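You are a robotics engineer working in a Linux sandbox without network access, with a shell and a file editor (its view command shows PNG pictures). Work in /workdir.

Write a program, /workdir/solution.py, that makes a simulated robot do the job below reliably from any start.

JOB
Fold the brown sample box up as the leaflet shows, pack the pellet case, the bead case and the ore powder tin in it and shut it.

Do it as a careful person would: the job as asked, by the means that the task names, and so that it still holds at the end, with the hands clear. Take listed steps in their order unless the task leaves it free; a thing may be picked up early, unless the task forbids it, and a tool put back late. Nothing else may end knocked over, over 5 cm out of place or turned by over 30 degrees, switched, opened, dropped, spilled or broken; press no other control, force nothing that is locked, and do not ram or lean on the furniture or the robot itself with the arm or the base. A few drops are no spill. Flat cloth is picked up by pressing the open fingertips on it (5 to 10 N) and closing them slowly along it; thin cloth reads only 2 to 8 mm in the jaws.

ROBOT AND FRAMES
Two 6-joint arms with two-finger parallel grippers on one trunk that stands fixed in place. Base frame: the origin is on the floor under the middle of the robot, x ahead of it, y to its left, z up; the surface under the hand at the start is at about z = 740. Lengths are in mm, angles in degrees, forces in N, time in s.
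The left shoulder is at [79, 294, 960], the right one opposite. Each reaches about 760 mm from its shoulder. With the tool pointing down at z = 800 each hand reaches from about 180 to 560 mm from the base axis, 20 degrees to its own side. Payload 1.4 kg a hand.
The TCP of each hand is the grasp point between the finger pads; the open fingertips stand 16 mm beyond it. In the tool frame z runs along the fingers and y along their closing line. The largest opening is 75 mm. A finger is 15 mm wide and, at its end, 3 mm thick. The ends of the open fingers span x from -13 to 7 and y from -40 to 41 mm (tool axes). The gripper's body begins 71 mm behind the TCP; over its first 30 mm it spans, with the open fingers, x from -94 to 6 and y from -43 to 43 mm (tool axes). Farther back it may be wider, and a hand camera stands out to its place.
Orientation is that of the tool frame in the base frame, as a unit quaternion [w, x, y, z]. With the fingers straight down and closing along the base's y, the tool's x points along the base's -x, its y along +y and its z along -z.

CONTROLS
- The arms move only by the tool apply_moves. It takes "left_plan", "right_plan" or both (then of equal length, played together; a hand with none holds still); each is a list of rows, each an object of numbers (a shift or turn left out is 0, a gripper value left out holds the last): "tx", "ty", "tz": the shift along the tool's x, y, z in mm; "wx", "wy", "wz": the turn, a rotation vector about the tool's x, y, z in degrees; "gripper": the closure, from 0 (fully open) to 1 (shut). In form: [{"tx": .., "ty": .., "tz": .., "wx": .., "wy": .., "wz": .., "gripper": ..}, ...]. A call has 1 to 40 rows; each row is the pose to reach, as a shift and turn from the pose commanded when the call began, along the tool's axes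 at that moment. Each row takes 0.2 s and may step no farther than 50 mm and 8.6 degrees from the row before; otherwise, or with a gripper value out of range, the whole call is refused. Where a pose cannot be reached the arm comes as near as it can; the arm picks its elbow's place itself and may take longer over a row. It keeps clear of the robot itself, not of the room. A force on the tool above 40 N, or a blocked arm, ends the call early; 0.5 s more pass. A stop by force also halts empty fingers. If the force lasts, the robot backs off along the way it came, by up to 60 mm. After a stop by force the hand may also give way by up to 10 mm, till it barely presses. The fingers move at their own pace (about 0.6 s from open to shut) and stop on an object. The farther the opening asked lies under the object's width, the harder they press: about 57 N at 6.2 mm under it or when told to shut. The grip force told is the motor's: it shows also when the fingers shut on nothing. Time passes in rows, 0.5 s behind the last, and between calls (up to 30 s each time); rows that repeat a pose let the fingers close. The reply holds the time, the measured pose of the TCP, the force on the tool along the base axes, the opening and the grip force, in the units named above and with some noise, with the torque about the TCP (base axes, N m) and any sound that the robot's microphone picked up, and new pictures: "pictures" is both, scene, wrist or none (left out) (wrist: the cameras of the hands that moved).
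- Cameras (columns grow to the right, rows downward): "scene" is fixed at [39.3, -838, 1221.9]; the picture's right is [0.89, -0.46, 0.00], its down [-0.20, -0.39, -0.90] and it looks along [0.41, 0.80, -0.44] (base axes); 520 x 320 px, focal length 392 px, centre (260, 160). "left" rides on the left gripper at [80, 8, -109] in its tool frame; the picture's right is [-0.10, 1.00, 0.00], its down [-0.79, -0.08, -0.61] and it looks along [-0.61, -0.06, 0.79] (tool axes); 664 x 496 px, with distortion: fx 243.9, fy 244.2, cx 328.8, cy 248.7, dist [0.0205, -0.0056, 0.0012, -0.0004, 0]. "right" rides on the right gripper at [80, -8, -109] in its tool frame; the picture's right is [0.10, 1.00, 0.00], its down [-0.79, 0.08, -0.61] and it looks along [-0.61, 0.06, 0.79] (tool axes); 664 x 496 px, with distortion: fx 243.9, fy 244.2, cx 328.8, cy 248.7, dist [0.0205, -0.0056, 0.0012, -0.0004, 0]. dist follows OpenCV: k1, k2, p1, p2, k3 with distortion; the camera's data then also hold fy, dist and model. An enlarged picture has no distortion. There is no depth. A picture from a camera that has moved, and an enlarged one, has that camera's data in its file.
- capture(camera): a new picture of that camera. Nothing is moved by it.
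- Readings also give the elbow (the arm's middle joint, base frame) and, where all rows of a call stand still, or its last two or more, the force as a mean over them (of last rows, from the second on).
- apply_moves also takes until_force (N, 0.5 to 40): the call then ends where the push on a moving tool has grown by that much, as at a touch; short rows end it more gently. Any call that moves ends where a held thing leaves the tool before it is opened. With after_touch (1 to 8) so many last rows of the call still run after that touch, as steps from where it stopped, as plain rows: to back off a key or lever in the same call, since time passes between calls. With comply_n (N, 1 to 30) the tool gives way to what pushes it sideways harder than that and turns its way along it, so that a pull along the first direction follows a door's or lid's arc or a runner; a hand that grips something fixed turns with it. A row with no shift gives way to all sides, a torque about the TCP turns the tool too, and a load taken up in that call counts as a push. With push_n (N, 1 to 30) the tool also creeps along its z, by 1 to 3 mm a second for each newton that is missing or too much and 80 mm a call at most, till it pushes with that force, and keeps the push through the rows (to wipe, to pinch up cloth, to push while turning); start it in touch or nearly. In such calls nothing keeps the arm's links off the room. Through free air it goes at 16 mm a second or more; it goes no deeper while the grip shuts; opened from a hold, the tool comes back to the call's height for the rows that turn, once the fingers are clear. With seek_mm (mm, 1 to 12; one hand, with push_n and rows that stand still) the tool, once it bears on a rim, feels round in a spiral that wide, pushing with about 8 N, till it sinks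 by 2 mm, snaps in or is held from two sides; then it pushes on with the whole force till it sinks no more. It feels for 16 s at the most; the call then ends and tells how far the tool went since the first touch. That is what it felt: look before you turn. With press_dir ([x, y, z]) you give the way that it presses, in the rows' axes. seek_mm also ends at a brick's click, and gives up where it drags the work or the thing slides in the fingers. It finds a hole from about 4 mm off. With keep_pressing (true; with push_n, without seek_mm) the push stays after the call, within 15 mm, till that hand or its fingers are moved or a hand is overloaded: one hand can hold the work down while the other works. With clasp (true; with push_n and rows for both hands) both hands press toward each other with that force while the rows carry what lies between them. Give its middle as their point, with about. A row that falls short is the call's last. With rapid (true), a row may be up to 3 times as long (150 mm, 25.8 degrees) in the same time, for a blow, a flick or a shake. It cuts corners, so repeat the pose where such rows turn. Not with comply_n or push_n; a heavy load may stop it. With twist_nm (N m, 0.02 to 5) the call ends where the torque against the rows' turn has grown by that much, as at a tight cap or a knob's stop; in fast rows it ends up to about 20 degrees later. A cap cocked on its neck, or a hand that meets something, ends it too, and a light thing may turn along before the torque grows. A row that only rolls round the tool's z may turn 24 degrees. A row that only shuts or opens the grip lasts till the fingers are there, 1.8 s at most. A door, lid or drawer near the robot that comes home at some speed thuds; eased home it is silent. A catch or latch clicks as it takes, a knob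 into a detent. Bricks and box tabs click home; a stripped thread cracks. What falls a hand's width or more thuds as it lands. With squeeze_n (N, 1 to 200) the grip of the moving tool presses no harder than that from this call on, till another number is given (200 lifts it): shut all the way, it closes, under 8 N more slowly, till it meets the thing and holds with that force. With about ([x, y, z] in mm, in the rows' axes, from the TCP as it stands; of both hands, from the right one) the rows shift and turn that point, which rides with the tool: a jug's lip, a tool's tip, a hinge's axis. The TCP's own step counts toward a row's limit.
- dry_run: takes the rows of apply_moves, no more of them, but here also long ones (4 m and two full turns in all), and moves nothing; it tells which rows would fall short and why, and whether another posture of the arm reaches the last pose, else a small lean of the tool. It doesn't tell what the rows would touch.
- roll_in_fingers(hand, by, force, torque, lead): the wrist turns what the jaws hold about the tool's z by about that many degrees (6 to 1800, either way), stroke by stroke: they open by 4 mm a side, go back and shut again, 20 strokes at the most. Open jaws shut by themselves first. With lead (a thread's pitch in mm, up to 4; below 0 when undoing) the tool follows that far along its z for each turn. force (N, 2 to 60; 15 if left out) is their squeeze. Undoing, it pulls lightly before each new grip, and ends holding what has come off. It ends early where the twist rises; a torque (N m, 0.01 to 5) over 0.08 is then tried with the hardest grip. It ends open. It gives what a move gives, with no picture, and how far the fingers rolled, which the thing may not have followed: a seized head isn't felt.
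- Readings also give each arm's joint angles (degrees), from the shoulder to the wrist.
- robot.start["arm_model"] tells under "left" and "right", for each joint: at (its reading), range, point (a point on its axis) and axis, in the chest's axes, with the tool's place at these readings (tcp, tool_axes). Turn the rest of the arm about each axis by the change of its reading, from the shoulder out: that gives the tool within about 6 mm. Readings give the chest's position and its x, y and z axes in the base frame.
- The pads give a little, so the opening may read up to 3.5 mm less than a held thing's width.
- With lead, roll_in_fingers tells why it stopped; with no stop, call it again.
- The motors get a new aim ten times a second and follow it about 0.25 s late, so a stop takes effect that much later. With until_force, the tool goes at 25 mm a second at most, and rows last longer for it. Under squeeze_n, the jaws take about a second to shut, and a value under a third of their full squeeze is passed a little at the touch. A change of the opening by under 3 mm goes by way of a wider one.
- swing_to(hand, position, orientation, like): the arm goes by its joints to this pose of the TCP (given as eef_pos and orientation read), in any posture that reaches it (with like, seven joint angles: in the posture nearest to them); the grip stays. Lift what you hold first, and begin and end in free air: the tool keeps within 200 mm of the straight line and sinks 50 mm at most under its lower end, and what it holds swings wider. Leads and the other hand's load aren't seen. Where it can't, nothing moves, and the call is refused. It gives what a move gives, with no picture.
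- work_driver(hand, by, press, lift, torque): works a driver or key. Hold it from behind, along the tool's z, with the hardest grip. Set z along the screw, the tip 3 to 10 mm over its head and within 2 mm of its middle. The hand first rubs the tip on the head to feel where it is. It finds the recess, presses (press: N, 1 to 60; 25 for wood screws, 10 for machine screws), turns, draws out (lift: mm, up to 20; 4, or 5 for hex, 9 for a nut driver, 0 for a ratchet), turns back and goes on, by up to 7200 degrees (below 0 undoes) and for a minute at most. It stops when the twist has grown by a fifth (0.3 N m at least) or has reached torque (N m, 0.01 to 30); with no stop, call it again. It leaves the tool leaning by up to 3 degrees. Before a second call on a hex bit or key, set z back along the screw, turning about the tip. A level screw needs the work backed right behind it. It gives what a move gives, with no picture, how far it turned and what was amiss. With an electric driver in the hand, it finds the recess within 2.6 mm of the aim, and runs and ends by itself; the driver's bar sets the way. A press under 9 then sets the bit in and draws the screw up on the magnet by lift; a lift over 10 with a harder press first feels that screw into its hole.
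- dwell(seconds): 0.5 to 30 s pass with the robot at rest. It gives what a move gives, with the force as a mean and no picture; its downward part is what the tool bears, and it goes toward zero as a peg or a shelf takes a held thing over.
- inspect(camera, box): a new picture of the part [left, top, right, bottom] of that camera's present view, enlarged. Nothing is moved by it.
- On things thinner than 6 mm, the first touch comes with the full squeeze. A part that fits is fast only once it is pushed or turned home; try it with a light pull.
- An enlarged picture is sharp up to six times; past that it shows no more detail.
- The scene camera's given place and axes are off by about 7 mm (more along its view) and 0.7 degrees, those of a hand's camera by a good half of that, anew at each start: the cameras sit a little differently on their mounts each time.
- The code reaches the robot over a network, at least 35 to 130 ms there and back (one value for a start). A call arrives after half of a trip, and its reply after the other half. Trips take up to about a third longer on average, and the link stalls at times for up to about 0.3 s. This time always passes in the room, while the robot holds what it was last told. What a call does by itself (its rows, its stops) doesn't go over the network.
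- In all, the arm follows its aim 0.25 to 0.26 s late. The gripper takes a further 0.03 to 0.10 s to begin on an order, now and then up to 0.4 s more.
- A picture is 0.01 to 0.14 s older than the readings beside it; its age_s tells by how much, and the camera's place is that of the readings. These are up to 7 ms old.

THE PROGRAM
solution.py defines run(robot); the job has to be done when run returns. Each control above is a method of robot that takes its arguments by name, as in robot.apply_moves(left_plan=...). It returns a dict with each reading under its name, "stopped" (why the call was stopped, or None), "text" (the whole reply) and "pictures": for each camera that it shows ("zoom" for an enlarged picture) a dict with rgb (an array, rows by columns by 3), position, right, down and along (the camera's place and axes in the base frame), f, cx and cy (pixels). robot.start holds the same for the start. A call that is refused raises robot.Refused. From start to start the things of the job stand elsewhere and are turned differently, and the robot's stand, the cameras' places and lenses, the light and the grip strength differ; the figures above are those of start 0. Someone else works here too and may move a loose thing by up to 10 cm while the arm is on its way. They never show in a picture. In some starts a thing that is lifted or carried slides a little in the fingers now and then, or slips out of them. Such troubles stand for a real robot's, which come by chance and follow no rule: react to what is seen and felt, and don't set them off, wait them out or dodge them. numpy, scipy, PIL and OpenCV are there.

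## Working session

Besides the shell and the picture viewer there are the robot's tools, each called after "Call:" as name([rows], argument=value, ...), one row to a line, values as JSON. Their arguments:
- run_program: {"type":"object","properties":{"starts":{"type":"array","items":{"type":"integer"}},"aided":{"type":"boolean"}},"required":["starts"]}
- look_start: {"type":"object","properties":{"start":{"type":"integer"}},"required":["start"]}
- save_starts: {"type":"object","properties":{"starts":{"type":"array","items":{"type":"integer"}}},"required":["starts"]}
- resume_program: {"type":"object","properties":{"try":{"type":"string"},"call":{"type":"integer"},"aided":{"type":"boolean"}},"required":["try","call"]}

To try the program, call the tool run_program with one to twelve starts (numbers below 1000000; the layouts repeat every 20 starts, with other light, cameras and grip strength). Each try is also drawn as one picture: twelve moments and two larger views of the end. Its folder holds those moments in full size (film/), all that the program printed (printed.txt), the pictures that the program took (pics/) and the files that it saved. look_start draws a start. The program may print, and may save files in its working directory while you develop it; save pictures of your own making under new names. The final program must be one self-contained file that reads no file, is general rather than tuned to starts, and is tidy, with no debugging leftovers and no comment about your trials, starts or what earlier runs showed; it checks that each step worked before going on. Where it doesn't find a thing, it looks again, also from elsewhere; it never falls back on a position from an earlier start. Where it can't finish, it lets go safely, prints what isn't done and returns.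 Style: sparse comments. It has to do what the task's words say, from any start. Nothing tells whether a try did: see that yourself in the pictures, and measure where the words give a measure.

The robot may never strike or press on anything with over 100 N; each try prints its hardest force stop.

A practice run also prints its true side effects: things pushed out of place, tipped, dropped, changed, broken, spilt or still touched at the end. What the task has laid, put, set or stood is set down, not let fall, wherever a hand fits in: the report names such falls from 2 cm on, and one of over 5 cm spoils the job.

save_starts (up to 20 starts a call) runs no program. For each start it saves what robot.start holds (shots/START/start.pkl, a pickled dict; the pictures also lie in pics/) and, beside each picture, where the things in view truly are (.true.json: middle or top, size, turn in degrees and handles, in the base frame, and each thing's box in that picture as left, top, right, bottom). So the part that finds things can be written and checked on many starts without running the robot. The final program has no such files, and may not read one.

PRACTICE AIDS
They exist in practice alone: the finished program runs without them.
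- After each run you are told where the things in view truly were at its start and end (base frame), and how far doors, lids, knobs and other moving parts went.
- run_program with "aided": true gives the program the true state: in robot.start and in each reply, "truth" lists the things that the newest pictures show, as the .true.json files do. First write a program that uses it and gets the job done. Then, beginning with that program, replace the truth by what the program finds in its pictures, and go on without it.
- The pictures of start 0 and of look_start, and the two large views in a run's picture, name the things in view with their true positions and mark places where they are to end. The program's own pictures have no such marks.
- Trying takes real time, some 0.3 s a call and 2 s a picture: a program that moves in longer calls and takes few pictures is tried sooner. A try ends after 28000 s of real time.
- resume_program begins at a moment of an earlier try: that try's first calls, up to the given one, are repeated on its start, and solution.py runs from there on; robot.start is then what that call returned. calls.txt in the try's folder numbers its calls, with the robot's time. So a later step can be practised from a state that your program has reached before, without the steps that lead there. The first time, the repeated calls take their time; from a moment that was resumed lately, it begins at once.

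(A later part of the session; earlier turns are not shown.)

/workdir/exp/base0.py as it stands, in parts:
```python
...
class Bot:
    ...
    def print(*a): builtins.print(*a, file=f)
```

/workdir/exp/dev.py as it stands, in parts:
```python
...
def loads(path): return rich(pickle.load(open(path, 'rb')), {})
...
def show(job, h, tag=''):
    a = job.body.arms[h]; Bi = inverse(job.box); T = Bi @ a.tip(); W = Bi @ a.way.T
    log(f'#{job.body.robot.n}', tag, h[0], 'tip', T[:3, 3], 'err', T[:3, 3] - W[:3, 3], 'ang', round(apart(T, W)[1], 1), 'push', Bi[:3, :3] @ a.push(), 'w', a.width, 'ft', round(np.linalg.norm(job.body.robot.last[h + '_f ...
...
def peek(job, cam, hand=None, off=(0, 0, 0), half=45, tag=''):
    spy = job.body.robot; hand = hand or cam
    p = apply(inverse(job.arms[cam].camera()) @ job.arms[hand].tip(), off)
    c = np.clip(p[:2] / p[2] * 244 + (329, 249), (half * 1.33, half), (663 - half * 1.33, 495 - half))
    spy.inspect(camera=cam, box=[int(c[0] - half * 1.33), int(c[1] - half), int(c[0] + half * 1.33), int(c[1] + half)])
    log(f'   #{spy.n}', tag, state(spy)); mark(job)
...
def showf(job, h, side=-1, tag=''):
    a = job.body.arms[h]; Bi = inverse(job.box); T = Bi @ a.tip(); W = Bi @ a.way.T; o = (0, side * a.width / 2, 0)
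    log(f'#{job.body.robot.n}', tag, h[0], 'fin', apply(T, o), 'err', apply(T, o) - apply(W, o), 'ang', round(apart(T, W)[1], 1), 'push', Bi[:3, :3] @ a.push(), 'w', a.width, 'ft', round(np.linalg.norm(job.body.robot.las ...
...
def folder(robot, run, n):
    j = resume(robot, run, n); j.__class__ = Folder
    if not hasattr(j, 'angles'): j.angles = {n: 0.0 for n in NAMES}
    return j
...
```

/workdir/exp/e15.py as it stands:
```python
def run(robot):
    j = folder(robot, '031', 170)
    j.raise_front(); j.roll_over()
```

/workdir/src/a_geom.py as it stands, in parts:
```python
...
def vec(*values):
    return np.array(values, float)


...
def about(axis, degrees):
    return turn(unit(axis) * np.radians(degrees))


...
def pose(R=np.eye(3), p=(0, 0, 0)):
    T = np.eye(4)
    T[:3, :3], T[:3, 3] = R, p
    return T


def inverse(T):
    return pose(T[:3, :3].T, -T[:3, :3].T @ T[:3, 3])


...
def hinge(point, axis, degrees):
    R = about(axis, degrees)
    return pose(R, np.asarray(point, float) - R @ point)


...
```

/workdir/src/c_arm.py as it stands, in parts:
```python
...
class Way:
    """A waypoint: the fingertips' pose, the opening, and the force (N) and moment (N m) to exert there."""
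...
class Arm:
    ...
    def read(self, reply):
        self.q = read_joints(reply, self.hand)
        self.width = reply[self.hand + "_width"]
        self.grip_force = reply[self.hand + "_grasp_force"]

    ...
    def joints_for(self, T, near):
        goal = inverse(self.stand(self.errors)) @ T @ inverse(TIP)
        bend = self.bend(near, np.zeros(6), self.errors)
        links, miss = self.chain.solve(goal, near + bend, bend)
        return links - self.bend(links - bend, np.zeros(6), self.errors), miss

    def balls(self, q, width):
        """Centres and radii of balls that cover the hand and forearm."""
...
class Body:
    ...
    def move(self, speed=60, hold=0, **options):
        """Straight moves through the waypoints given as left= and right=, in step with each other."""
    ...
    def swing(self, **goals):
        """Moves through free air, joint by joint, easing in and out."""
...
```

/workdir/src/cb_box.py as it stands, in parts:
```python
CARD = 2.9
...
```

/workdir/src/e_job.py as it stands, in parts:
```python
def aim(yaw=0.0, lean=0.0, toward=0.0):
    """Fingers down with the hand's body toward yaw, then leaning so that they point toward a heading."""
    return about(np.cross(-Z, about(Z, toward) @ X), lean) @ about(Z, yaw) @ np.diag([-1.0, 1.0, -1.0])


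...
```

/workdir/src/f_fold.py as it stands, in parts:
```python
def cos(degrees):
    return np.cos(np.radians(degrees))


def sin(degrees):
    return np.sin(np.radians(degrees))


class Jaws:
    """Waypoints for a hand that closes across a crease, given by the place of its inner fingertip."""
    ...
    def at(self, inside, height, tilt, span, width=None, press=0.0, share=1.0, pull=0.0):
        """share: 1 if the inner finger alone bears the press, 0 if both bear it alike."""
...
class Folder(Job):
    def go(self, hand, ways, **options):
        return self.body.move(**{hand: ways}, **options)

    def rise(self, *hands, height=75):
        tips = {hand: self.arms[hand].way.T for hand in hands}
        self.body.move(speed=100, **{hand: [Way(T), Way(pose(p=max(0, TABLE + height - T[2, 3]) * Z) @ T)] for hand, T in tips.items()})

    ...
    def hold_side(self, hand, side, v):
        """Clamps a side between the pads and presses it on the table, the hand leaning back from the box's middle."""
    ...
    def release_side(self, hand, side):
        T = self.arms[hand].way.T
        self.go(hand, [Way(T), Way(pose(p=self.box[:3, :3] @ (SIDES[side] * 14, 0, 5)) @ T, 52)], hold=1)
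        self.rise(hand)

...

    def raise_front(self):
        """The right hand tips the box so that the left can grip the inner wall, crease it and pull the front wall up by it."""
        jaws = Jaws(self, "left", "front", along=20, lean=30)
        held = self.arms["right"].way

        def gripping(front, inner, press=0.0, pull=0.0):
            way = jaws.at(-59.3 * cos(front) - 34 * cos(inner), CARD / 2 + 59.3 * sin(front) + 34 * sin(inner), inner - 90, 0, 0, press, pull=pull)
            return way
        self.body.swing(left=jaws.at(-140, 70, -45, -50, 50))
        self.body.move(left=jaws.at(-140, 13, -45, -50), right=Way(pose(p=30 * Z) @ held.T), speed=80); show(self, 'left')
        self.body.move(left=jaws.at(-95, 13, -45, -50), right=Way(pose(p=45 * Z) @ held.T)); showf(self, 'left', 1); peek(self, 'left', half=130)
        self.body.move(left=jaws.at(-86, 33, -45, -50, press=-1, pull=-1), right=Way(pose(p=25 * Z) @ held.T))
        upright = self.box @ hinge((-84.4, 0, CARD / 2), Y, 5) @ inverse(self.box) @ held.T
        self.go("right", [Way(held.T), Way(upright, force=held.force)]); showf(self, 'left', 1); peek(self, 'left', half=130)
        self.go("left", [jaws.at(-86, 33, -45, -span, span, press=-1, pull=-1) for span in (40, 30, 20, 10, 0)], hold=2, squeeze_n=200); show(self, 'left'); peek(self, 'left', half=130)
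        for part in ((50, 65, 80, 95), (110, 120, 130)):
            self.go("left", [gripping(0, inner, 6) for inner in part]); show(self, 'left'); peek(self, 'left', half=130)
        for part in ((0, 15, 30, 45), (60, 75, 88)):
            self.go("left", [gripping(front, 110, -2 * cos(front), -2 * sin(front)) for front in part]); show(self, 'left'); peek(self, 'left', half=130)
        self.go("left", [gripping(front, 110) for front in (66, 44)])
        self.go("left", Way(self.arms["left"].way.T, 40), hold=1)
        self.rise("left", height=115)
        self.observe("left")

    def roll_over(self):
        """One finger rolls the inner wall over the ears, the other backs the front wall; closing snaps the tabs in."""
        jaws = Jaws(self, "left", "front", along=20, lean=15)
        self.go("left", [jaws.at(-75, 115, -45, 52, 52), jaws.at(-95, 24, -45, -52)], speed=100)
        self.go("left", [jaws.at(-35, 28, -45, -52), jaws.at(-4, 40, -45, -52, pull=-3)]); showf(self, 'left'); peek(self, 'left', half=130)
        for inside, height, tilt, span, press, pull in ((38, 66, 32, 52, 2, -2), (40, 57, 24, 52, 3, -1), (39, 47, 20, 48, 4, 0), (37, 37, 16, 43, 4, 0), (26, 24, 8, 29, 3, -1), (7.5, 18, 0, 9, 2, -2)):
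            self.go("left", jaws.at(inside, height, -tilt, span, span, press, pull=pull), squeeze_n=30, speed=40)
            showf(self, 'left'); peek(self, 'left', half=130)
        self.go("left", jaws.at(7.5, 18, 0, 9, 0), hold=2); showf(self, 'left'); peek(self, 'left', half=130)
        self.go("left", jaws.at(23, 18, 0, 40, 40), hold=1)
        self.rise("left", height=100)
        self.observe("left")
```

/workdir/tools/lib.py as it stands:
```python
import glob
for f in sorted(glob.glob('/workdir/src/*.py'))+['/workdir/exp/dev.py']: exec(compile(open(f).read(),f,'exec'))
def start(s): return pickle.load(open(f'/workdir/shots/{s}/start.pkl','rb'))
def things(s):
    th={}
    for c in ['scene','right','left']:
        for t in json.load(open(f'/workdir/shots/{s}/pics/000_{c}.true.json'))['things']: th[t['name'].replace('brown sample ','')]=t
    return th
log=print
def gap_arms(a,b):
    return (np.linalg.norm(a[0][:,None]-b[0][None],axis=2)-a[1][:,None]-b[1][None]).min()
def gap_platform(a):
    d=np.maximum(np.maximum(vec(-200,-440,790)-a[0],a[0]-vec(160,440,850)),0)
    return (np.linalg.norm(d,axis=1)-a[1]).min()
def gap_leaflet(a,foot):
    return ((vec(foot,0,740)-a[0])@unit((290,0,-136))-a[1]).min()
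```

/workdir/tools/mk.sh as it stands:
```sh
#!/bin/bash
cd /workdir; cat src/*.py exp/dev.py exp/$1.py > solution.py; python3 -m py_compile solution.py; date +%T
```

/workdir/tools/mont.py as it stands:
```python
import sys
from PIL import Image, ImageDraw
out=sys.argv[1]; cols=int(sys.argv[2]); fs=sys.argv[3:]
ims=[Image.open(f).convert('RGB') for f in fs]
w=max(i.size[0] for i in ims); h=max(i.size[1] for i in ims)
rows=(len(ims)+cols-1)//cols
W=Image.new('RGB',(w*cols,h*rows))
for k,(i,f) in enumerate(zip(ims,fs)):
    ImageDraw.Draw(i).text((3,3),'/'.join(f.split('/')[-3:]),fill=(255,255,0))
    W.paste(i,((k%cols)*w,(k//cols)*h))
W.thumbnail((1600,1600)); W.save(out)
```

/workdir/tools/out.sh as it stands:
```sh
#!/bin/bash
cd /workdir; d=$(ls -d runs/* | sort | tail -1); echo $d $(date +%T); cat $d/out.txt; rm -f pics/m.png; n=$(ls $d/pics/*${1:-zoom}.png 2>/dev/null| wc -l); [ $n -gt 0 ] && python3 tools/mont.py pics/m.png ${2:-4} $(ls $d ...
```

```bash
cd /workdir && cat > /tmp/t.py <<'E'
exec(open('/workdir/tools/lib.py').read())
j=loads('/workdir/runs/031_start0/state_170.pkl'); a=j.arms['left']; r=j.arms['right']
for u in (-1,1):
 qr,m=r.joints_for(j.at((u*87,-30,24),about(Y,1*u)@aim(90,45,90)).T,r.wanted); B=r.balls(qr,2)
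 for along in (20,0,-20):
  for lean in (5,15,25):
    J=Jaws(j,'left','front',along=along,lean=lean); q=a.wanted; o=[]
    for front,inner in ((0,45),(0,90),(0,110),(0,120),(45,100),(88,100)):
        w=J.at(-59.3*cos(front)-34*cos(inner),1.5+59.3*sin(front)+34*sin(inner),inner-90,0)
        q,m=a.joints_for(w.T,q); A=a.balls(q,2); o.append((round(m),round(gap_arms(A,B)),round(gap_platform(A))))
    print(u,along,lean,o)
E
python3 /tmp/t.py
```

```text
-1 20 5 [(0, 210, 59), (0, 129, 78), (0, 85, 75), (5, 60, 65), (0, 97, 106), (0, 68, 120)]
-1 20 15 [(0, 210, 38), (0, 124, 50), (0, 62, 49), (0, 32, 46), (0, 92, 78), (0, 62, 93)]
-1 20 25 [(0, 209, 22), (0, 120, 26), (0, 45, 26), (0, 8, 25), (0, 87, 50), (0, 57, 65)]
-1 0 5 [(0, 216, 79), (0, 137, 95), (0, 85, 93), (7, 70, 81), (0, 105, 120), (1, 79, 131)]
-1 0 15 [(0, 216, 59), (0, 131, 68), (0, 78, 67), (0, 51, 65), (0, 99, 92), (0, 70, 105)]
-1 0 25 [(0, 213, 42), (0, 126, 45), (0, 56, 45), (0, 24, 45), (0, 94, 65), (0, 62, 78)]
-1 -20 5 [(0, 225, 99), (0, 139, 113), (0, 85, 111), (9, 74, 97), (0, 113, 135), (4, 92, 141)]
-1 -20 15 [(0, 224, 79), (0, 137, 87), (0, 89, 86), (2, 68, 82), (0, 107, 107), (0, 81, 119)]
-1 -20 25 [(0, 218, 62), (0, 134, 65), (0, 71, 65), (0, 42, 65), (0, 101, 81), (0, 71, 92)]
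1 20 5 [(0, 211, 59), (0, 110, 78), (0, 33, 75), (5, 11, 65), (0, 80, 106), (0, 53, 120)]
1 20 15 [(0, 221, 38), (0, 117, 50), (0, 49, 49), (0, 22, 46), (0, 86, 78), (0, 61, 93)]
1 20 25 [(0, 222, 22), (0, 124, 26), (0, 72, 26), (0, 52, 25), (0, 93, 50), (0, 71, 65)]
1 0 5 [(0, 209, 79), (0, 109, 95), (0, 32, 93), (7, 10, 81), (0, 77, 120), (1, 55, 131)]
1 0 15 [(0, 213, 59), (0, 112, 68), (0, 41, 67), (0, 8, 65), (0, 82, 92), (0, 58, 105)]
1 0 25 [(0, 214, 42), (0, 117, 45), (0, 59, 45), (0, 34, 45), (0, 87, 65), (0, 65, 78)]
1 -20 5 [(0, 205, 99), (0, 109, 113), (0, 33, 111), (9, 15, 97), (0, 77, 135), (4, 58, 141)]
1 -20 15 [(0, 206, 79), (0, 110, 87), (0, 37, 86), (2, 3, 82), (0, 79, 107), (0, 56, 119)]
1 -20 25 [(0, 207, 62), (0, 112, 65), (0, 48, 65), (0, 18, 65), (0, 84, 81), (0, 61, 92)]
```

```bash
cd /workdir && python3 - <<'E'
s=open('src/f_fold.py').read()
s=s.replace('along=20, lean=30)\n        held','along=12, lean=16)\n        held').replace('(110, 120, 130)','(108, 120)').replace('gripping(front, 110','gripping(front, 100').replace('45 * Z','50 * Z')
open('src/f_fold.py','w').write(s)
E
python3 tools/pre.py e15; tools/mk.sh e15
```

```text
checked; leads over limit: {}
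02:35:02
```

Call:
resume_program(try="031_start0", call=170, aided=true)

```text
start 0: the program ran to its end; ended at 385 s after 41 calls; force stops 0; side effects: sample box right side is still touched; picture: runs/034_start0/film.png
truly, at the start (base frame, mm): brown sample box middle [387.0, -86.0, 741.0], turned -175.0 degrees; pellet case middle [370.0, 231.0, 749.0], turned 29.0 degrees; brown sample box inside top [387.0, -88.0, 743.0], turned -175.0 degrees; bead case middle [542.0, 243.0, 749.0], turned -145.0 degrees; ore powder tin middle [607.0, 152.0, 749.0], turned -128.0 degrees; brown sample box inner wall middle [371.0, 88.0, 741.0], turned to -0.0 degrees (shut 90.0, open 0.0); brown sample box right side middle [277.0, -96.0, 741.0], turned to -0.0 degrees (shut 90.0, open 0.0); brown sample box right front ear middle [266.0, 18.0, 741.0], turned to -0.0 degrees (shut 90.0, open 0.0); brown sample box wall top middle [374.0, 59.0, 741.0], turned to -0.0 degrees (shut 90.0, open 0.0); brown sample box front wall middle [376.0, 29.0, 741.0], turned to -0.0 degrees (shut 90.0, open 0.0); brown sample box right back ear middle [288.0, -211.0, 741.0], turned to 0.0 degrees (shut 90.0, open 0.0); brown sample box left front ear middle [486.0, 39.0, 741.0], turned to -0.0 degrees (shut 90.0, open 0.0); brown sample box back wall middle [398.0, -201.0, 741.0], turned to -0.0 degrees (shut 90.0, open 0.0); brown sample box left side middle [497.0, -76.0, 741.0], turned to -0.0 degrees (shut 90.0, open 0.0); brown sample box right lid wing middle [308.0, -324.0, 741.0], turned to 0.0 degrees (shut 90.0, open 0.0); brown sample box left back ear middle [508.0, -190.0, 741.0], turned to 0.0 degrees (shut 90.0, open 0.0)
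truly, at the end (base frame, mm): brown sample box middle [373.0, -136.0, 741.0], turned -179.0 degrees; pellet case middle [370.0, 231.0, 749.0], turned 29.0 degrees; brown sample box inside top [374.0, -137.0, 743.0], turned -179.0 degrees; bead case middle [542.0, 243.0, 749.0], turned -145.0 degrees; ore powder tin middle [607.0, 152.0, 749.0], turned -128.0 degrees; brown sample box right side middle [289.0, -137.0, 768.0], turned to 88.5 degrees (shut 90.0, open 0.0); brown sample box right back ear middle [320.0, -223.0, 769.0], turned to 88.2 degrees (shut 90.0, open 0.0); brown sample box inner wall middle [371.0, -19.0, 813.0], turned to 56.0 degrees (shut 90.0, open 0.0); brown sample box wall top middle [371.0, -11.0, 786.0], turned to 3.2 degrees (shut 90.0, open 0.0); brown sample box right front ear middle [316.0, -49.0, 769.0], turned to 86.1 degrees (shut 90.0, open 0.0); brown sample box front wall middle [371.0, -30.0, 762.0], turned to 51.4 degrees (shut 90.0, open 0.0); brown sample box back wall middle [376.0, -251.0, 741.0], turned to 0.1 degrees (shut 90.0, open 0.0); brown sample box left front ear middle [436.0, -43.0, 775.0], turned to 78.8 degrees (shut 90.0, open 0.0); brown sample box left back ear middle [439.0, -221.0, 775.0], turned to 87.9 degrees (shut 90.0, open 0.0); brown sample box left side middle [465.0, -134.0, 767.0], turned to 73.1 degrees (shut 90.0, open 0.0); brown sample box right lid wing middle [278.0, -367.0, 742.0], turned to 0.2 degrees (shut 90.0, open 0.0)
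truly, parts that move: brown sample box inner wall turns from 90 (shut) to 0 (open) degrees: -0 at the start, -0 to 110.6 on the way, 56 at the end; brown sample box right side turns from 90 (shut) to 0 (open) degrees: -0 at the start, -0 to 89.3 on the way, 88.5 at the end; brown sample box right front ear turns from 90 (shut) to 0 (open) degrees: -0 at the start, -0 to 122.4 on the way, 86.1 at the end; brown sample box wall top turns from 90 (shut) to 0 (open) degrees: -0 at the start, -0 to 14.3 on the way, 3.2 at the end; brown sample box front wall turns from 90 (shut) to 0 (open) degrees: -0 at the start, -0.1 to 91.6 on the way, 51.4 at the end; brown sample box right back ear turns from 90 (shut) to 0 (open) degrees: 0 at the start, 0 to 88.2 on the way, 88.2 at the end; brown sample box left front ear turns from 90 (shut) to 0 (open) degrees: -0 at the start, -0 to 108.3 on the way, 78.8 at the end; brown sample box back wall turns from 90 (shut) to 0 (open) degrees: -0 at the start, -0.7 to 0.6 on the way, 0.1 at the end
```

```bash
cd /workdir && tools/out.sh
```

```text
runs/034_start0 02:37:44
#172  l tip [-14.5 209.7  26.5] err [-2.5 -1.9 -4.1] ang 0.9 push [0.1 1.2 1. ] w 49.9 ft 2
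#173  l fin [-12.5 182.7  10.5] err [-0.5 -1.6 -2.6] ang 0.6 push [ 0.8 -0.8 -1.1] w 49.9 ft 3
   #174  t 347.4 box [368.0, -139.0, 770.0] -179.0 14 Rs=70 Ls=72.8 Rfe=74.9 Lfe=78.7 Rbe=88.2 Lbe=87.9 fw=0.9
#176  l fin [-10.  173.4  33.2] err [ 2.  -2.   0.3] ang 0.8 push [-0.5 -0.2  0.5] w 50.2 ft 4
   #177  t 350.6 box [369.0, -137.0, 741.0] -179.0 0 Rs=88.7 Ls=72.8 Rfe=74.7 Lfe=78.7 Rbe=88.2 Lbe=87.9 fw=14 top=11.1 iw=9.6
#178  l tip [-10.8 167.5  38. ] err [ 1.2 -7.8  5. ] ang 2.1 push [-0.4  1.7  1.3] w 2.2 ft 3
   #179  t 352.6 box [369.0, -136.0, 741.0] -179.0 0 Rs=89.2 Ls=72.8 Rfe=74.9 Lfe=78.7 Rbe=88.2 Lbe=87.9 fw=11.7 top=14.3 iw=16.9
#180  l tip [-12.8 145.1  34.1] err [-0.8 -0.5 -1.3] ang 0.5 push [-0.2  0.6 -5.1] w 1.9 ft 8
   #181  t 355.9 box [369.0, -136.0, 741.0] -179.0 0 Rs=89.3 Ls=72.8 Rfe=74.9 Lfe=78.7 Rbe=88.2 Lbe=87.9 top=10.5 iw=84.1
#182  l tip [-13.1 131.3  29.7] err [-1.1 -0.3 -1.2] ang 0.4 push [-0.1  0.2 -4.6] w 1.9 ft 11
   #183  t 357.8 box [369.0, -136.0, 741.0] -179.0 0 Rs=89.3 Ls=72.8 Rfe=74.9 Lfe=78.7 Rbe=88.2 Lbe=87.9 top=9.3 iw=110.6
#184  l tip [-11.1 132.3  67.6] err [ 0.9  6.9 -9.2] ang 1.2 push [-1.4 -2.2  5.2] w 1.9 ft 3
   #185  t 360.6 box [373.0, -134.0, 742.0] -179.0 0 Rs=87.8 Ls=72.8 Rfe=82.3 Lfe=78.7 Rbe=88.2 Lbe=87.9 fw=33.5 top=5.6 iw=61.9 bw=0.6
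#186  l tip [-10.4  95.   91.5] err [ 1.6  9.5 -2.7] ang 1.8 push [-0.9 -3.1  1.4] w 1.9 ft 9
   #187  t 362.5 box [373.0, -135.0, 742.0] -179.0 0 Rs=88.4 Ls=71 Rfe=88.5 Lfe=84.6 Rbe=88.2 Lbe=87.9 fw=76.9 iw=24.6
   #191 OBS t 366.3 box [373.0, -135.0, 741.0] -179.0 0 Rs=88.3 Ls=71 Rfe=83.6 Lfe=78.8 Rbe=88.2 Lbe=87.9 fw=35.4 top=2.2 iw=55.8
#193  l fin [-19.8  54.9  78.8] err [ 0.2 -1.5  1.9] ang 0.8 push [ 0.4 -4.4 -2.2] w 52.3 ft 5
   #194  t 372.4 box [373.0, -135.0, 741.0] -179.0 0 Rs=88.4 Ls=70 Rfe=89.5 Lfe=97.7 Rbe=88.2 Lbe=87.9 fw=88.3 top=4.2 iw=65.9
#195  l fin [-19.3  49.7  75.2] err [ 0.7 -1.7  9.3] ang 1.9 push [  1.8  -6.1 -10.8] w 51.8 ft 10
   #196  t 373.9 box [373.0, -135.0, 741.0] -179.0 0 Rs=88.3 Ls=70.9 Rfe=108.3 Lfe=103.2 Rbe=88.2 Lbe=87.9 fw=91.2 top=7.5 iw=64.3
#197  l fin [-19.2  48.1  72.9] err [ 0.8 -1.1 15.9] ang 1.7 push [  2.4  -5.7 -14.2] w 52.1 ft 13
   #198  t 374.9 box [373.0, -135.0, 741.0] -179.0 0 Rs=88.3 Ls=71.7 Rfe=114 Lfe=104.7 Rbe=88.2 Lbe=87.9 fw=91.4 top=8.9 iw=66.1
#199  l fin [-18.7  47.8  70.8] err [ 1.3 -2.5 23.8] ang 2.3 push [  2.7  -4.9 -17.5] w 48.0 ft 16
   #200  t 376.0 box [373.0, -135.0, 741.0] -179.0 0 Rs=88.3 Ls=72.6 Rfe=116.6 Lfe=106 Rbe=88.2 Lbe=87.9 fw=91.5 top=9.4 iw=68.5
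#201  l fin [-18.7  47.5  68.2] err [ 1.3 -4.5 31.1] ang 3.2 push [  3.3  -5.1 -20.2] w 43.7 ft 19
   #202  t 377.3 box [373.0, -135.0, 741.0] -179.0 0 Rs=88.3 Ls=73.7 Rfe=115 Lfe=107 Rbe=88.2 Lbe=87.9 fw=91.3 top=8.9 iw=72.5
#203  l fin [-17.8  55.5  65.8] err [ 2.2 -6.4 41.6] ang 2.7 push [  3.6  -5.1 -20.2] w 31.9 ft 22
   #204  t 378.7 box [373.0, -135.0, 741.0] -179.0 0 Rs=88.3 Ls=74.9 Rfe=122.2 Lfe=108.3 Rbe=88.2 Lbe=87.9 fw=91.6 top=8 iw=76.3
#205  l fin [-15.7  67.7  64.3] err [  4.3 -13.8  46.3] ang 3.8 push [  3.3  -4.1 -18.3] w 9.6 ft 21
   #206  t 380.2 box [373.0, -136.0, 741.0] -179.0 0 Rs=88.4 Ls=75.8 Rfe=109 Lfe=107.8 Rbe=88.2 Lbe=87.9 fw=91.2 top=10.6 iw=75
#207  l fin [-13.2  71.8  64.6] err [  6.8 -14.5  46.6] ang 4.0 push [  3.1  -2.1 -16.5] w 0.0 ft 17
   #208  t 381.4 box [373.0, -136.0, 741.0] -179.0 0 Rs=88.4 Ls=76.5 Rfe=100 Lfe=107.9 Rbe=88.2 Lbe=87.9 fw=90.9 top=9.8 iw=77.9
   #211 OBS t 384.5 box [373.0, -136.0, 741.0] -179.0 0 Rs=88.5 Ls=73.1 Rfe=86.1 Lfe=78.8 Rbe=88.2 Lbe=87.9 fw=51.4 top=3.2 iw=56
```

View /workdir/pics/m.png

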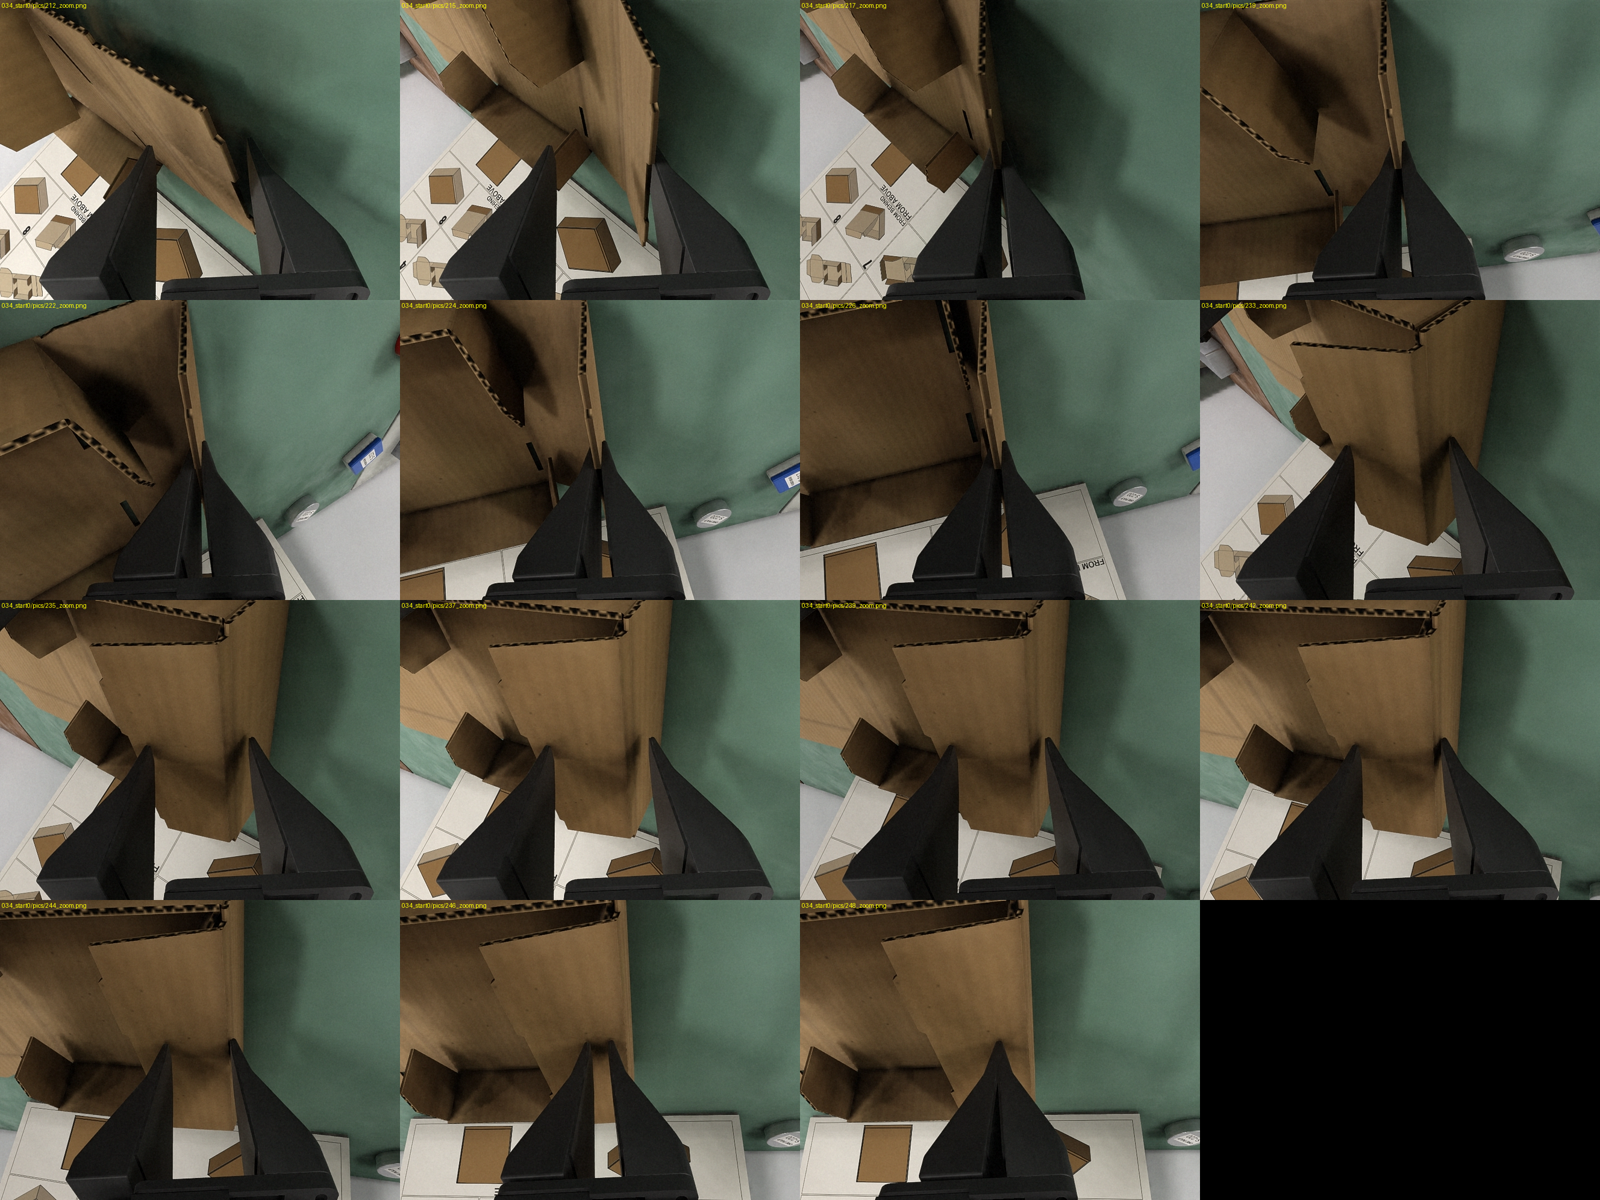

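```bash
cd /workdir
sed -n '/^def run/,$p' runs/022_start0/solution.py; cat runs/022_start0/out.txt | cut -c1-170 | tail -32
```

```text
def run(robot):
    j = resume(robot, '021', 174); b = j.body; at = j.at
    RL = aim(0, 30, -85); R = aim(90, 22, 0)
    def f(a, F=0, r=42, off=4):
        c, s = np.cos(np.radians(a)), np.sin(np.radians(a))
        return at((-84.4 - r * c - off * s, -40, 1.45 + r * s - off * c), R, 0, (F * s, 0, F * c))
    def obs(tag): show(j, 'right', tag); peek(j, 'left', 'right', half=110)
    b.swing(left=at((10, 50, 70), RL, 0), right=at((-125, -40, 70), R, 0))
    b.move(left=[at((10, 50, 3), RL), at((10, 50, 3), RL, force=(0, 0, -18))], right=f(50)); obs(50)
    for a in (70, 80, 90): b.move(right=f(a), speed=20); obs(a)
    b.move(right=f(90, 3), speed=20); obs('90+3')
    b.move(right=f(110, 5), speed=20); obs('110+5')
    b.robot.dwell(seconds=30); b.take(b.robot.dwell(seconds=30)); obs('held')
    b.move(right=[f(90, 2), f(50)]); obs('released')
    for top in (140, 160, 178):
        b.move(right=[f(a, (a - 60) / 15) for a in np.linspace(70, top, 8)], speed=30); obs(top); show(j, 'left')
        if top == 178: b.move(right=f(178, 15)); obs('hard')
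        b.move(right=[f(a) for a in np.linspace(top, 55, 8)], speed=50); obs('released')
    b.move(right=at((-125, -40, 70), R, 0)); angles(j); mark(j, 'flat')
   #179  t 264.8 box [409.0, -79.0, 741.0] 179.0 0 Rs=65.3 Ls=21.6 Rw=0.9
#180 80 r tip [-99.5 -39.8  40.5] err [-3.9  0.2 -1.7] ang 1.0 push [ 1.6 -0.4 -2.2] w 0.0 ft 3
   #181  t 265.8 box [409.0, -79.0, 741.0] 179.0 0 Rs=72.3 Ls=21.6 Rw=0.9
#182 90 r tip [-93.9 -39.4  41.2] err [-5.5  0.6 -2.3] ang 1.3 push [ 2.4 -0.7 -3.7] w 0.0 ft 4
   #183  t 266.9 box [409.0, -79.0, 741.0] 179.0 0 Rs=78.3 Ls=21.6 Rw=0.9
#184 90+3 r tip [-88.2 -39.9  42. ] err [ 0.2  0.1 -1.4] ang 0.5 push [ 3.5 -0.2 -1.7] w 0.0 ft 3
   #185  t 267.9 box [409.0, -79.0, 741.0] 179.0 0 Rs=85.9 Ls=21.6 Rw=0.9
#186 110+5 r tip [-68.9 -38.6  43.8] err [4.9 1.4 1.5] ang 0.9 push [ 4.3  0.1 -2.7] w 0.0 ft 4
   #187  t 269.4 box [409.0, -79.0, 741.0] 179.0 0 Rs=112 Ls=21.6 Rw=0.9
#189 held r tip [-67.1 -39.   43.5] err [6.7 1.  1.2] ang 1.1 push [ 3.5  0.3 -1.5] w 0.0 ft 4
   #190  t 330.6 box [410.0, -79.0, 741.0] 179.0 0 Rs=112.8 Ls=21.5 Rw=0.8
#191 released r tip [-116.   -41.    31.3] err [-1.6 -1.   0.2] ang 0.1 push [0.2 0.2 0.7] w 0.0 ft 1
   #192  t 332.3 box [410.0, -79.0, 741.0] 179.0 0 Rs=63.1 Ls=21.5 Rw=0.8
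#193 140 r tip [-57.1 -39.1  29.7] err [-2.3  0.9 -1.8] ang 0.4 push [ 5.2 -0.4 -7.6] w 0.0 ft 7
   #194  t 336.3 box [410.0, -79.0, 741.0] 179.0 0 Rs=134.9 Ls=21.5 Rfe=-1.1 Rbe=-1 Rw=0.8
#194  l tip [10.8 51.7  3.9] err [0.8 1.7 0.9] ang 0.5 push [ -0.4  -1.5 -20.2] w 0.0 ft 20
#195 released r tip [-114.5  -41.3   31.5] err [-2.7 -1.3 -2.1] ang 0.1 push [ 0.5 -0.5 -0.7] w 0.0 ft 2
   #196  t 338.8 box [410.0, -79.0, 741.0] 179.0 0 Rs=70.8 Ls=21.5 Rfe=-1.3 Rbe=-1.3 Rw=0.8
#197 160 r tip [-51.1 -38.3  27.2] err [-4.8  1.7  7.6] ang 0.7 push [  8.1  -0.9 -16.8] w 0.0 ft 15
   #198  t 342.7 box [411.0, -79.0, 741.0] 179.0 0 Rs=143.4 Ls=21.5 Rfe=-17.7 Rbe=-17.7 Rw=0.8
#198  l tip [11.  51.3  4.1] err [1.  1.3 1.1] ang 0.5 push [ -0.4  -1.5 -20.3] w 0.0 ft 20
#199 released r tip [-112.1  -40.8   32.6] err [-0.3 -0.8 -1. ] ang 0.3 push [-0.1  0.1  0.9] w 0.0 ft 2
   #200  t 346.8 box [411.0, -79.0, 741.0] 179.0 0 Rs=78.8 Ls=21.5 Rfe=-7 Rbe=-7 Rw=0.8
#201 178 r tip [-46.  -36.7  23.6] err [-3.4  3.3 16.7] ang 0.9 push [  8.8  -1.2 -23.5] w 0.0 ft 24
   #202  t 350.6 box [411.0, -79.0, 741.0] 179.0 0 Rs=151.1 Ls=21.5 Rfe=-40.5 Rbe=-40.5
#202  l tip [10.8 51.1  4.3] err [0.8 1.1 1.3] ang 0.5 push [ -0.4  -1.5 -20.4] w 0.0 ft 21
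#203 hard r tip [-42.3 -36.1  17.1] err [ 0.3  3.9 10.2] ang 1.1 push [  6.2  -1.  -26.4] w 0.0 ft 26
   #204  t 351.9 box [411.0, -79.0, 741.0] 179.0 0 Rs=161.4 Ls=21.5 Rfe=-78.8 Rbe=-78.8
#205 released r tip [-112.6  -41.4   34. ] err [-0.8 -1.4  0.5] ang 0.2 push [ 0.6  0.1 -0.5] w 0.0 ft 2
   #206  t 356.6 box [411.0, -79.0, 741.0] 179.0 0 Rs=90.9 Ls=21.5 Rfe=-40.1 Rbe=-40 Rw=0.8
   #208  t 358.0 box [411.0, -79.0, 741.0] 179.0 0 Rs=91 Ls=22 Rfe=-40 Rbe=-40 Rw=1
== mark flat: call 208, t=358.0
```

```bash
cd /workdir && python3 - <<'E'
s=open('src/f_fold.py').read()
a=s.index('    def raise_front(self):')
s=s[:a]+'''    def raise_front(self):
        """The right hand tips the box so that the left can grip the inner wall, crease it and pull the front wall up by it."""
        jaws = Jaws(self, "left", "front", along=-12, lean=16)
        held = self.arms["right"].way

        def gripping(front, inner, press=0.0, pull=0.0):
            return jaws.at(-59.3 * cos(front) - 34 * cos(inner), CARD / 2 + 59.3 * sin(front) + 34 * sin(inner), inner - 90, 0, 0, press, pull=pull)
        self.body.swing(left=jaws.at(-140, 70, -45, -50, 50))
        self.body.move(left=jaws.at(-140, 13, -45, -50), right=Way(pose(p=30 * Z) @ held.T), speed=80); show(self, 'left')
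        self.body.move(left=jaws.at(-95, 13, -45, -50), right=Way(pose(p=52 * Z) @ held.T)); showf(self, 'left', 1); peek(self, 'left', half=130)
        self.body.move(left=jaws.at(-86, 33, -45, -50, press=-1, pull=-1), right=Way(pose(p=25 * Z) @ held.T))
        upright = self.box @ hinge((84.4, 0, CARD / 2), Y, -6) @ inverse(self.box) @ held.T
        self.go("right", [Way(held.T), Way(upright, force=held.force)]); showf(self, 'left', 1); peek(self, 'left', half=130)
        self.go("left", [jaws.at(-86, 33, -45, -span, span, press=-1, pull=-1) for span in (40, 30, 20, 10, 0)], hold=2, squeeze_n=200); show(self, 'left')
        self.go("left", [gripping(0, inner, 6) for inner in (50, 65, 80, 95)]); show(self, 'left'); peek(self, 'left', half=130)
        self.go("left", [gripping(front, 95 + front / 9, -2 * cos(front), -2.5 * sin(front)) for front in range(0, 91, 15)]); show(self, 'left'); peek(self, 'left', half=130)
        self.go("left", [gripping(65, 95), gripping(40, 82)])
        self.go("left", Way(self.arms["left"].way.T, 40), hold=1)
        self.rise("left", height=115)
        self.observe("left")

    def roll_over(self):
        """One finger holds the near side upright while the other rolls the inner wall over the ears till its tabs click."""
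        def at(inside, height, lean, side, push, press):
            tilt = np.degrees(np.arcsin(np.clip(height - 40, 0, 24) / 74))
            half = 37 * vec(cos(tilt), 0, sin(tilt))
            force = vec(0, push, -press)
            way = self.at(vec(-side + 2 * half[0], 89.3 - inside, height) - half, about(Y, -tilt) @ aim(-90, lean, -90), 74, force + 2 * X * (side < 90))
            way.moment = self.box[:3, :3] @ np.cross(half / 1000, force)
            return way
        self.body.swing(left=at(-80, 115, 42, 110, 0, 0))
        self.go("left", at(-75, 42, 42, 110, 0, 0), speed=100)
        self.go("left", [at(-50, 43, 42, 110, 0, 0), at(-27, 59, 42, 110, -1.5, 0), at(-2, 66, 36, 110, -2.5, 1.5), at(12, 68, 30, 110, -2.5, 2)]); show(self, 'left'); peek(self, 'left', half=150)
        for stage in ((30, 70, 22, 86, -2.5, 2), (40, 62, 16, 86, -2, 3), (41, 50, 10, 86, -1, 4), (38, 38, 5, 86, 0, 5), (29, 27, 0, 86, 2, 4), (18, 21, 0, 86, 3, 2), (13, 19, -3, 86, 4, 1), (13, 19, -3, 86, 7, 1)):
            self.go("left", at(*stage), speed=40)
            show(self, 'left'); peek(self, 'left', half=150)
        self.go("left", [at(25, 22, 0, 90, 0, 0), at(45, 80, 10, 92, 0, 0)])
        self.observe("left")
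'''
open('src/f_fold.py','w').write(s)
open('exp/e15.py','w').write('''def run(robot):
    j = folder(robot, '031', 170)
    j.release_side('right', 'near'); j.hold_side('right', 'far', -30)
    j.raise_front()
    held = j.arms['right'].way; S = pose(p=(0, 40, 0))
    j.go('right', [Way(held.T), Way(S @ held.T), Way(S @ held.T, force=held.force)]); j.box = S @ j.box; j.observe('left')
    j.roll_over()
''')
E
python3 tools/pre.py e15; tools/mk.sh e15
```

```text
checked; leads over limit: {}
02:39:46
```

Call:
resume_program(try="031_start0", call=170, aided=true)

```text
start 0: the program ran to its end; ended at 401 s after 46 calls; force stops 0; side effects: sample box right side is still touched; sample box left side is still touched; picture: runs/035_start0/film.png
truly, at the start (base frame, mm): brown sample box middle [387.0, -86.0, 741.0], turned -175.0 degrees; pellet case middle [370.0, 231.0, 749.0], turned 29.0 degrees; brown sample box inside top [387.0, -88.0, 743.0], turned -175.0 degrees; bead case middle [542.0, 243.0, 749.0], turned -145.0 degrees; ore powder tin middle [607.0, 152.0, 749.0], turned -128.0 degrees; brown sample box inner wall middle [371.0, 88.0, 741.0], turned to -0.0 degrees (shut 90.0, open 0.0); brown sample box right side middle [277.0, -96.0, 741.0], turned to -0.0 degrees (shut 90.0, open 0.0); brown sample box right front ear middle [266.0, 18.0, 741.0], turned to -0.0 degrees (shut 90.0, open 0.0); brown sample box wall top middle [374.0, 59.0, 741.0], turned to -0.0 degrees (shut 90.0, open 0.0); brown sample box front wall middle [376.0, 29.0, 741.0], turned to -0.0 degrees (shut 90.0, open 0.0); brown sample box right back ear middle [288.0, -211.0, 741.0], turned to 0.0 degrees (shut 90.0, open 0.0); brown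 sample box left front ear middle [486.0, 39.0, 741.0], turned to -0.0 degrees (shut 90.0, open 0.0); brown sample box back wall middle [398.0, -201.0, 741.0], turned to -0.0 degrees (shut 90.0, open 0.0); brown sample box left side middle [497.0, -76.0, 741.0], turned to -0.0 degrees (shut 90.0, open 0.0); brown sample box right lid wing middle [308.0, -324.0, 741.0], turned to 0.0 degrees (shut 90.0, open 0.0); brown sample box left back ear middle [508.0, -190.0, 741.0], turned to 0.0 degrees (shut 90.0, open 0.0)
truly, at the end (base frame, mm): brown sample box middle [364.0, -90.0, 741.0], turned 179.0 degrees; brown sample box inside top [364.0, -91.0, 743.0], turned 179.0 degrees; bead case middle [542.0, 243.0, 749.0], turned -145.0 degrees; ore powder tin middle [607.0, 152.0, 749.0], turned -128.0 degrees; brown sample box left side middle [449.0, -91.0, 768.0], turned to 88.8 degrees (shut 90.0, open 0.0); brown sample box left back ear middle [418.0, -177.0, 769.0], turned to 87.9 degrees (shut 90.0, open 0.0); brown sample box right side middle [273.0, -89.0, 767.0], turned to 74.5 degrees (shut 90.0, open 0.0); brown sample box right front ear middle [301.0, 4.0, 775.0], turned to 74.9 degrees (shut 90.0, open 0.0); brown sample box inner wall middle [365.0, 21.0, 808.0], turned to 77.3 degrees (shut 90.0, open 0.0); brown sample box front wall middle [365.0, 16.0, 762.0], turned to 50.1 degrees (shut 90.0, open 0.0); brown sample box wall top middle [365.0, 35.0, 785.0], turned to 1.7 degrees (shut 90.0, open 0.0); brown sample box back wall middle [363.0, -206.0, 741.0], turned to 0.1 degrees (shut 90.0, open 0.0); brown sample box left front ear middle [420.0, -3.0, 769.0], turned to 86.2 degrees (shut 90.0, open 0.0); brown sample box right back ear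 middle [300.0, -176.0, 775.0], turned to 88.1 degrees (shut 90.0, open 0.0); sample box leaflet middle [627.0, -130.0, 885.0], turned -90.0 degrees; brown sample box left lid wing middle [462.0, -320.0, 742.0], turned to 0.3 degrees (shut 90.0, open 0.0)
truly, parts that move: brown sample box inner wall turns from 90 (shut) to 0 (open) degrees: -0 at the start, -0 to 136.7 on the way, 77.3 at the end; brown sample box right side turns from 90 (shut) to 0 (open) degrees: -0 at the start, -0 to 88.9 on the way, 74.5 at the end; brown sample box right front ear turns from 90 (shut) to 0 (open) degrees: -0 at the start, -0 to 97.9 on the way, 74.9 at the end; brown sample box wall top turns from 90 (shut) to 0 (open) degrees: -0 at the start, -1.8 to 15.1 on the way, 1.7 at the end; brown sample box front wall turns from 90 (shut) to 0 (open) degrees: -0 at the start, -0.1 to 90.7 on the way, 50.1 at the end; brown sample box right back ear turns from 90 (shut) to 0 (open) degrees: 0 at the start, 0 to 88.2 on the way, 88.1 at the end; brown sample box left front ear turns from 90 (shut) to 0 (open) degrees: -0 at the start, -0 to 97.6 on the way, 86.2 at the end; brown sample box back wall turns from 90 (shut) to 0 (open) degrees: -0 at the start, -1.1 to 0.1 on the way, 0.1 at the end
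```

```bash
cd /workdir && tools/out.sh
```

```text
runs/035_start0 02:43:16
#176 hold r tip [ 87.4 -27.3  20. ] err [ 0.4  2.7 -4. ] ang 0.9 push [ -0.2  -0.6 -11.5] w 1.9 ft 12
#178  l tip [  9.7 209.6  27.4] err [-2.3 -2.1 -3.3] ang 0.6 push [-0.4  1.5  1.1] w 49.9 ft 3
#179  l fin [ 13.1 182.   10.8] err [ 1.1 -2.2 -2.3] ang 0.4 push [ 0.6 -0.6 -1.2] w 49.9 ft 2
   #180  t 358.2 box [367.0, -135.0, 771.0] -179.0 14 Rs=70.9 Ls=68.4 Rfe=74.7 Lfe=78.7 Rbe=88.1 Lbe=87.9
#182  l fin [  9.7 175.1  29.5] err [-2.3 -0.2 -3.4] ang 0.7 push [ 0.2 -1.  -0. ] w 50.2 ft 4
   #183  t 361.4 box [363.0, -134.0, 741.0] -179.0 0 Rs=70.9 Ls=89.1 Rfe=74.7 Lfe=78.7 Rbe=88.1 Lbe=87.9 fw=16.6 top=7.6 iw=6.6
#184  l tip [ 11.9 167.6  37.5] err [-0.1 -7.7  4.5] ang 2.1 push [0.2 1.  0.7] w 2.2 ft 3
#185  l tip [  9.7 148.1  30. ] err [-2.3  2.5 -5.3] ang 1.0 push [-0.1  0.2 -4.9] w 2.2 ft 5
   #186  t 366.8 box [363.0, -133.0, 741.0] -179.0 0 Rs=70.9 Ls=89.1 Rfe=74.7 Lfe=78.8 Rbe=88.1 Lbe=87.9 top=10.3 iw=85.4
#187  l tip [ 9.9 82.9 87.8] err [-2.1  2.4 -5.8] ang 1.0 push [-0.1 -2.5  2.2] w 2.2 ft 3
   #188  t 370.7 box [363.0, -132.0, 742.0] -179.0 0 Rs=67.6 Ls=88.8 Rfe=89.5 Lfe=89.6 Rbe=88.1 Lbe=87.9 fw=89.5 top=-1.8 iw=18
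   #192 OBS t 375.7 box [363.0, -132.0, 741.0] -179.0 0 Rs=67.6 Ls=88.8 Rfe=74.8 Lfe=85.2 Rbe=88.1 Lbe=87.9 fw=42.2 top=0.5 iw=37.9
   #194 OBS t 378.8 box [361.0, -96.0, 741.0] -179.0 0 Rs=67.6 Ls=88.5 Rfe=74.7 Lfe=84.8 Rbe=88.1 Lbe=87.9 fw=41.5 top=0.5 iw=37.9
#197  l tip [-76.4  90.9  49.1] err [-1.4 13.6 -6.9] ang 2.9 push [-0.6 -3.7 -2.1] w 73.9 ft 11
   #198  t 389.2 box [361.0, -96.0, 741.0] -179.0 0 Rs=66.8 Ls=88.5 Rfe=97.9 Lfe=90.4 Rbe=88.1 Lbe=87.9 fw=90.6 top=6.1 iw=45.8
#199  l tip [-58.9  75.4  54.1] err [-7.9 16.1 -3.9] ang 3.5 push [ 3.5 -4.7 -5.5] w 74.2 ft 9
   #200  t 390.7 box [362.0, -97.0, 741.0] -179.0 0 Rs=78.2 Ls=88.7 Rfe=91.4 Lfe=95.5 Rbe=88.1 Lbe=87.9 fw=90.7 top=7.9 iw=63
#201  l tip [-53.9  67.   51. ] err [-3.3 17.7 -0. ] ang 3.8 push [ 2.7 -4.3 -6.4] w 74.4 ft 11
   #202  t 391.8 box [363.0, -97.0, 741.0] -179.0 0 Rs=83 Ls=88.8 Rfe=91.4 Lfe=93.4 Rbe=88.1 Lbe=87.9 fw=90.6 top=12 iw=79.6
#203  l tip [-50.6  48.9  43.2] err [-1.2  0.6 -1.8] ang 0.8 push [ 0.8 -0.7 -5. ] w 74.2 ft 7
   #204  t 393.0 box [363.0, -97.0, 741.0] -179.0 0 Rs=85.4 Ls=88.8 Rfe=90.3 Lfe=90 Rbe=88.1 Lbe=87.9 fw=90.5 top=11.2 iw=103.7
#205  l tip [-49.2  45.8  31.8] err [-0.2 -5.5 -6.2] ang 1.3 push [ 0.7  1.1 -3.6] w 74.2 ft 6
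   #206  t 394.3 box [363.0, -97.0, 741.0] -179.0 0 Rs=86.7 Ls=88.8 Rfe=89.4 Lfe=89.5 Rbe=88.1 Lbe=87.9 fw=88 top=9.9 iw=122.2
#207  l tip [-45.3  54.6  24.2] err [ 3.7 -5.7 -2.8] ang 1.9 push [ 0.7  3.2 -1.5] w 74.2 ft 4
   #208  t 395.3 box [363.0, -97.0, 741.0] -179.0 0 Rs=88.2 Ls=88.9 Rfe=89.5 Lfe=89.6 Rbe=88.1 Lbe=87.9 fw=89.5 top=9.9 iw=132.9
#209  l tip [-45.7  59.3  21.5] err [  3.3 -12.    0.5] ang 3.0 push [ 1.5  4.6 -2.4] w 74.2 ft 7
   #210  t 396.4 box [363.0, -95.0, 741.0] -180.0 0 Rs=88.6 Ls=88.9 Rfe=89.8 Lfe=89.9 Rbe=88.1 Lbe=87.9 fw=90.4 top=12 iw=136.7
#211  l tip [-41.5  65.7  23.3] err [  7.5 -10.6   4.3] ang 2.9 push [ 1.   5.5 -2.1] w 74.2 ft 5
   #212  t 397.3 box [364.0, -92.0, 741.0] 180.0 0 Rs=88.7 Ls=89 Rfe=89.8 Lfe=89.9 Rbe=88.1 Lbe=87.9 fw=90.4 top=13.1 iw=136.6
#213  l tip [-40.   71.   24.8] err [ 9.  -5.3  5.8] ang 2.5 push [ 0.5  7.9 -3.8] w 74.2 ft 7
   #214  t 398.3 box [365.0, -89.0, 741.0] 179.0 0 Rs=88.9 Ls=89 Rfe=89.8 Lfe=89.9 Rbe=88.1 Lbe=87.9 fw=90.5 top=15.1 iw=136.4
   #216 OBS t 400.6 box [364.0, -90.0, 741.0] 179.0 0 Rs=74.5 Ls=88.8 Rfe=74.9 Lfe=86.2 Rbe=88.1 Lbe=87.9 fw=50.1 top=1.7 iw=77.3
```

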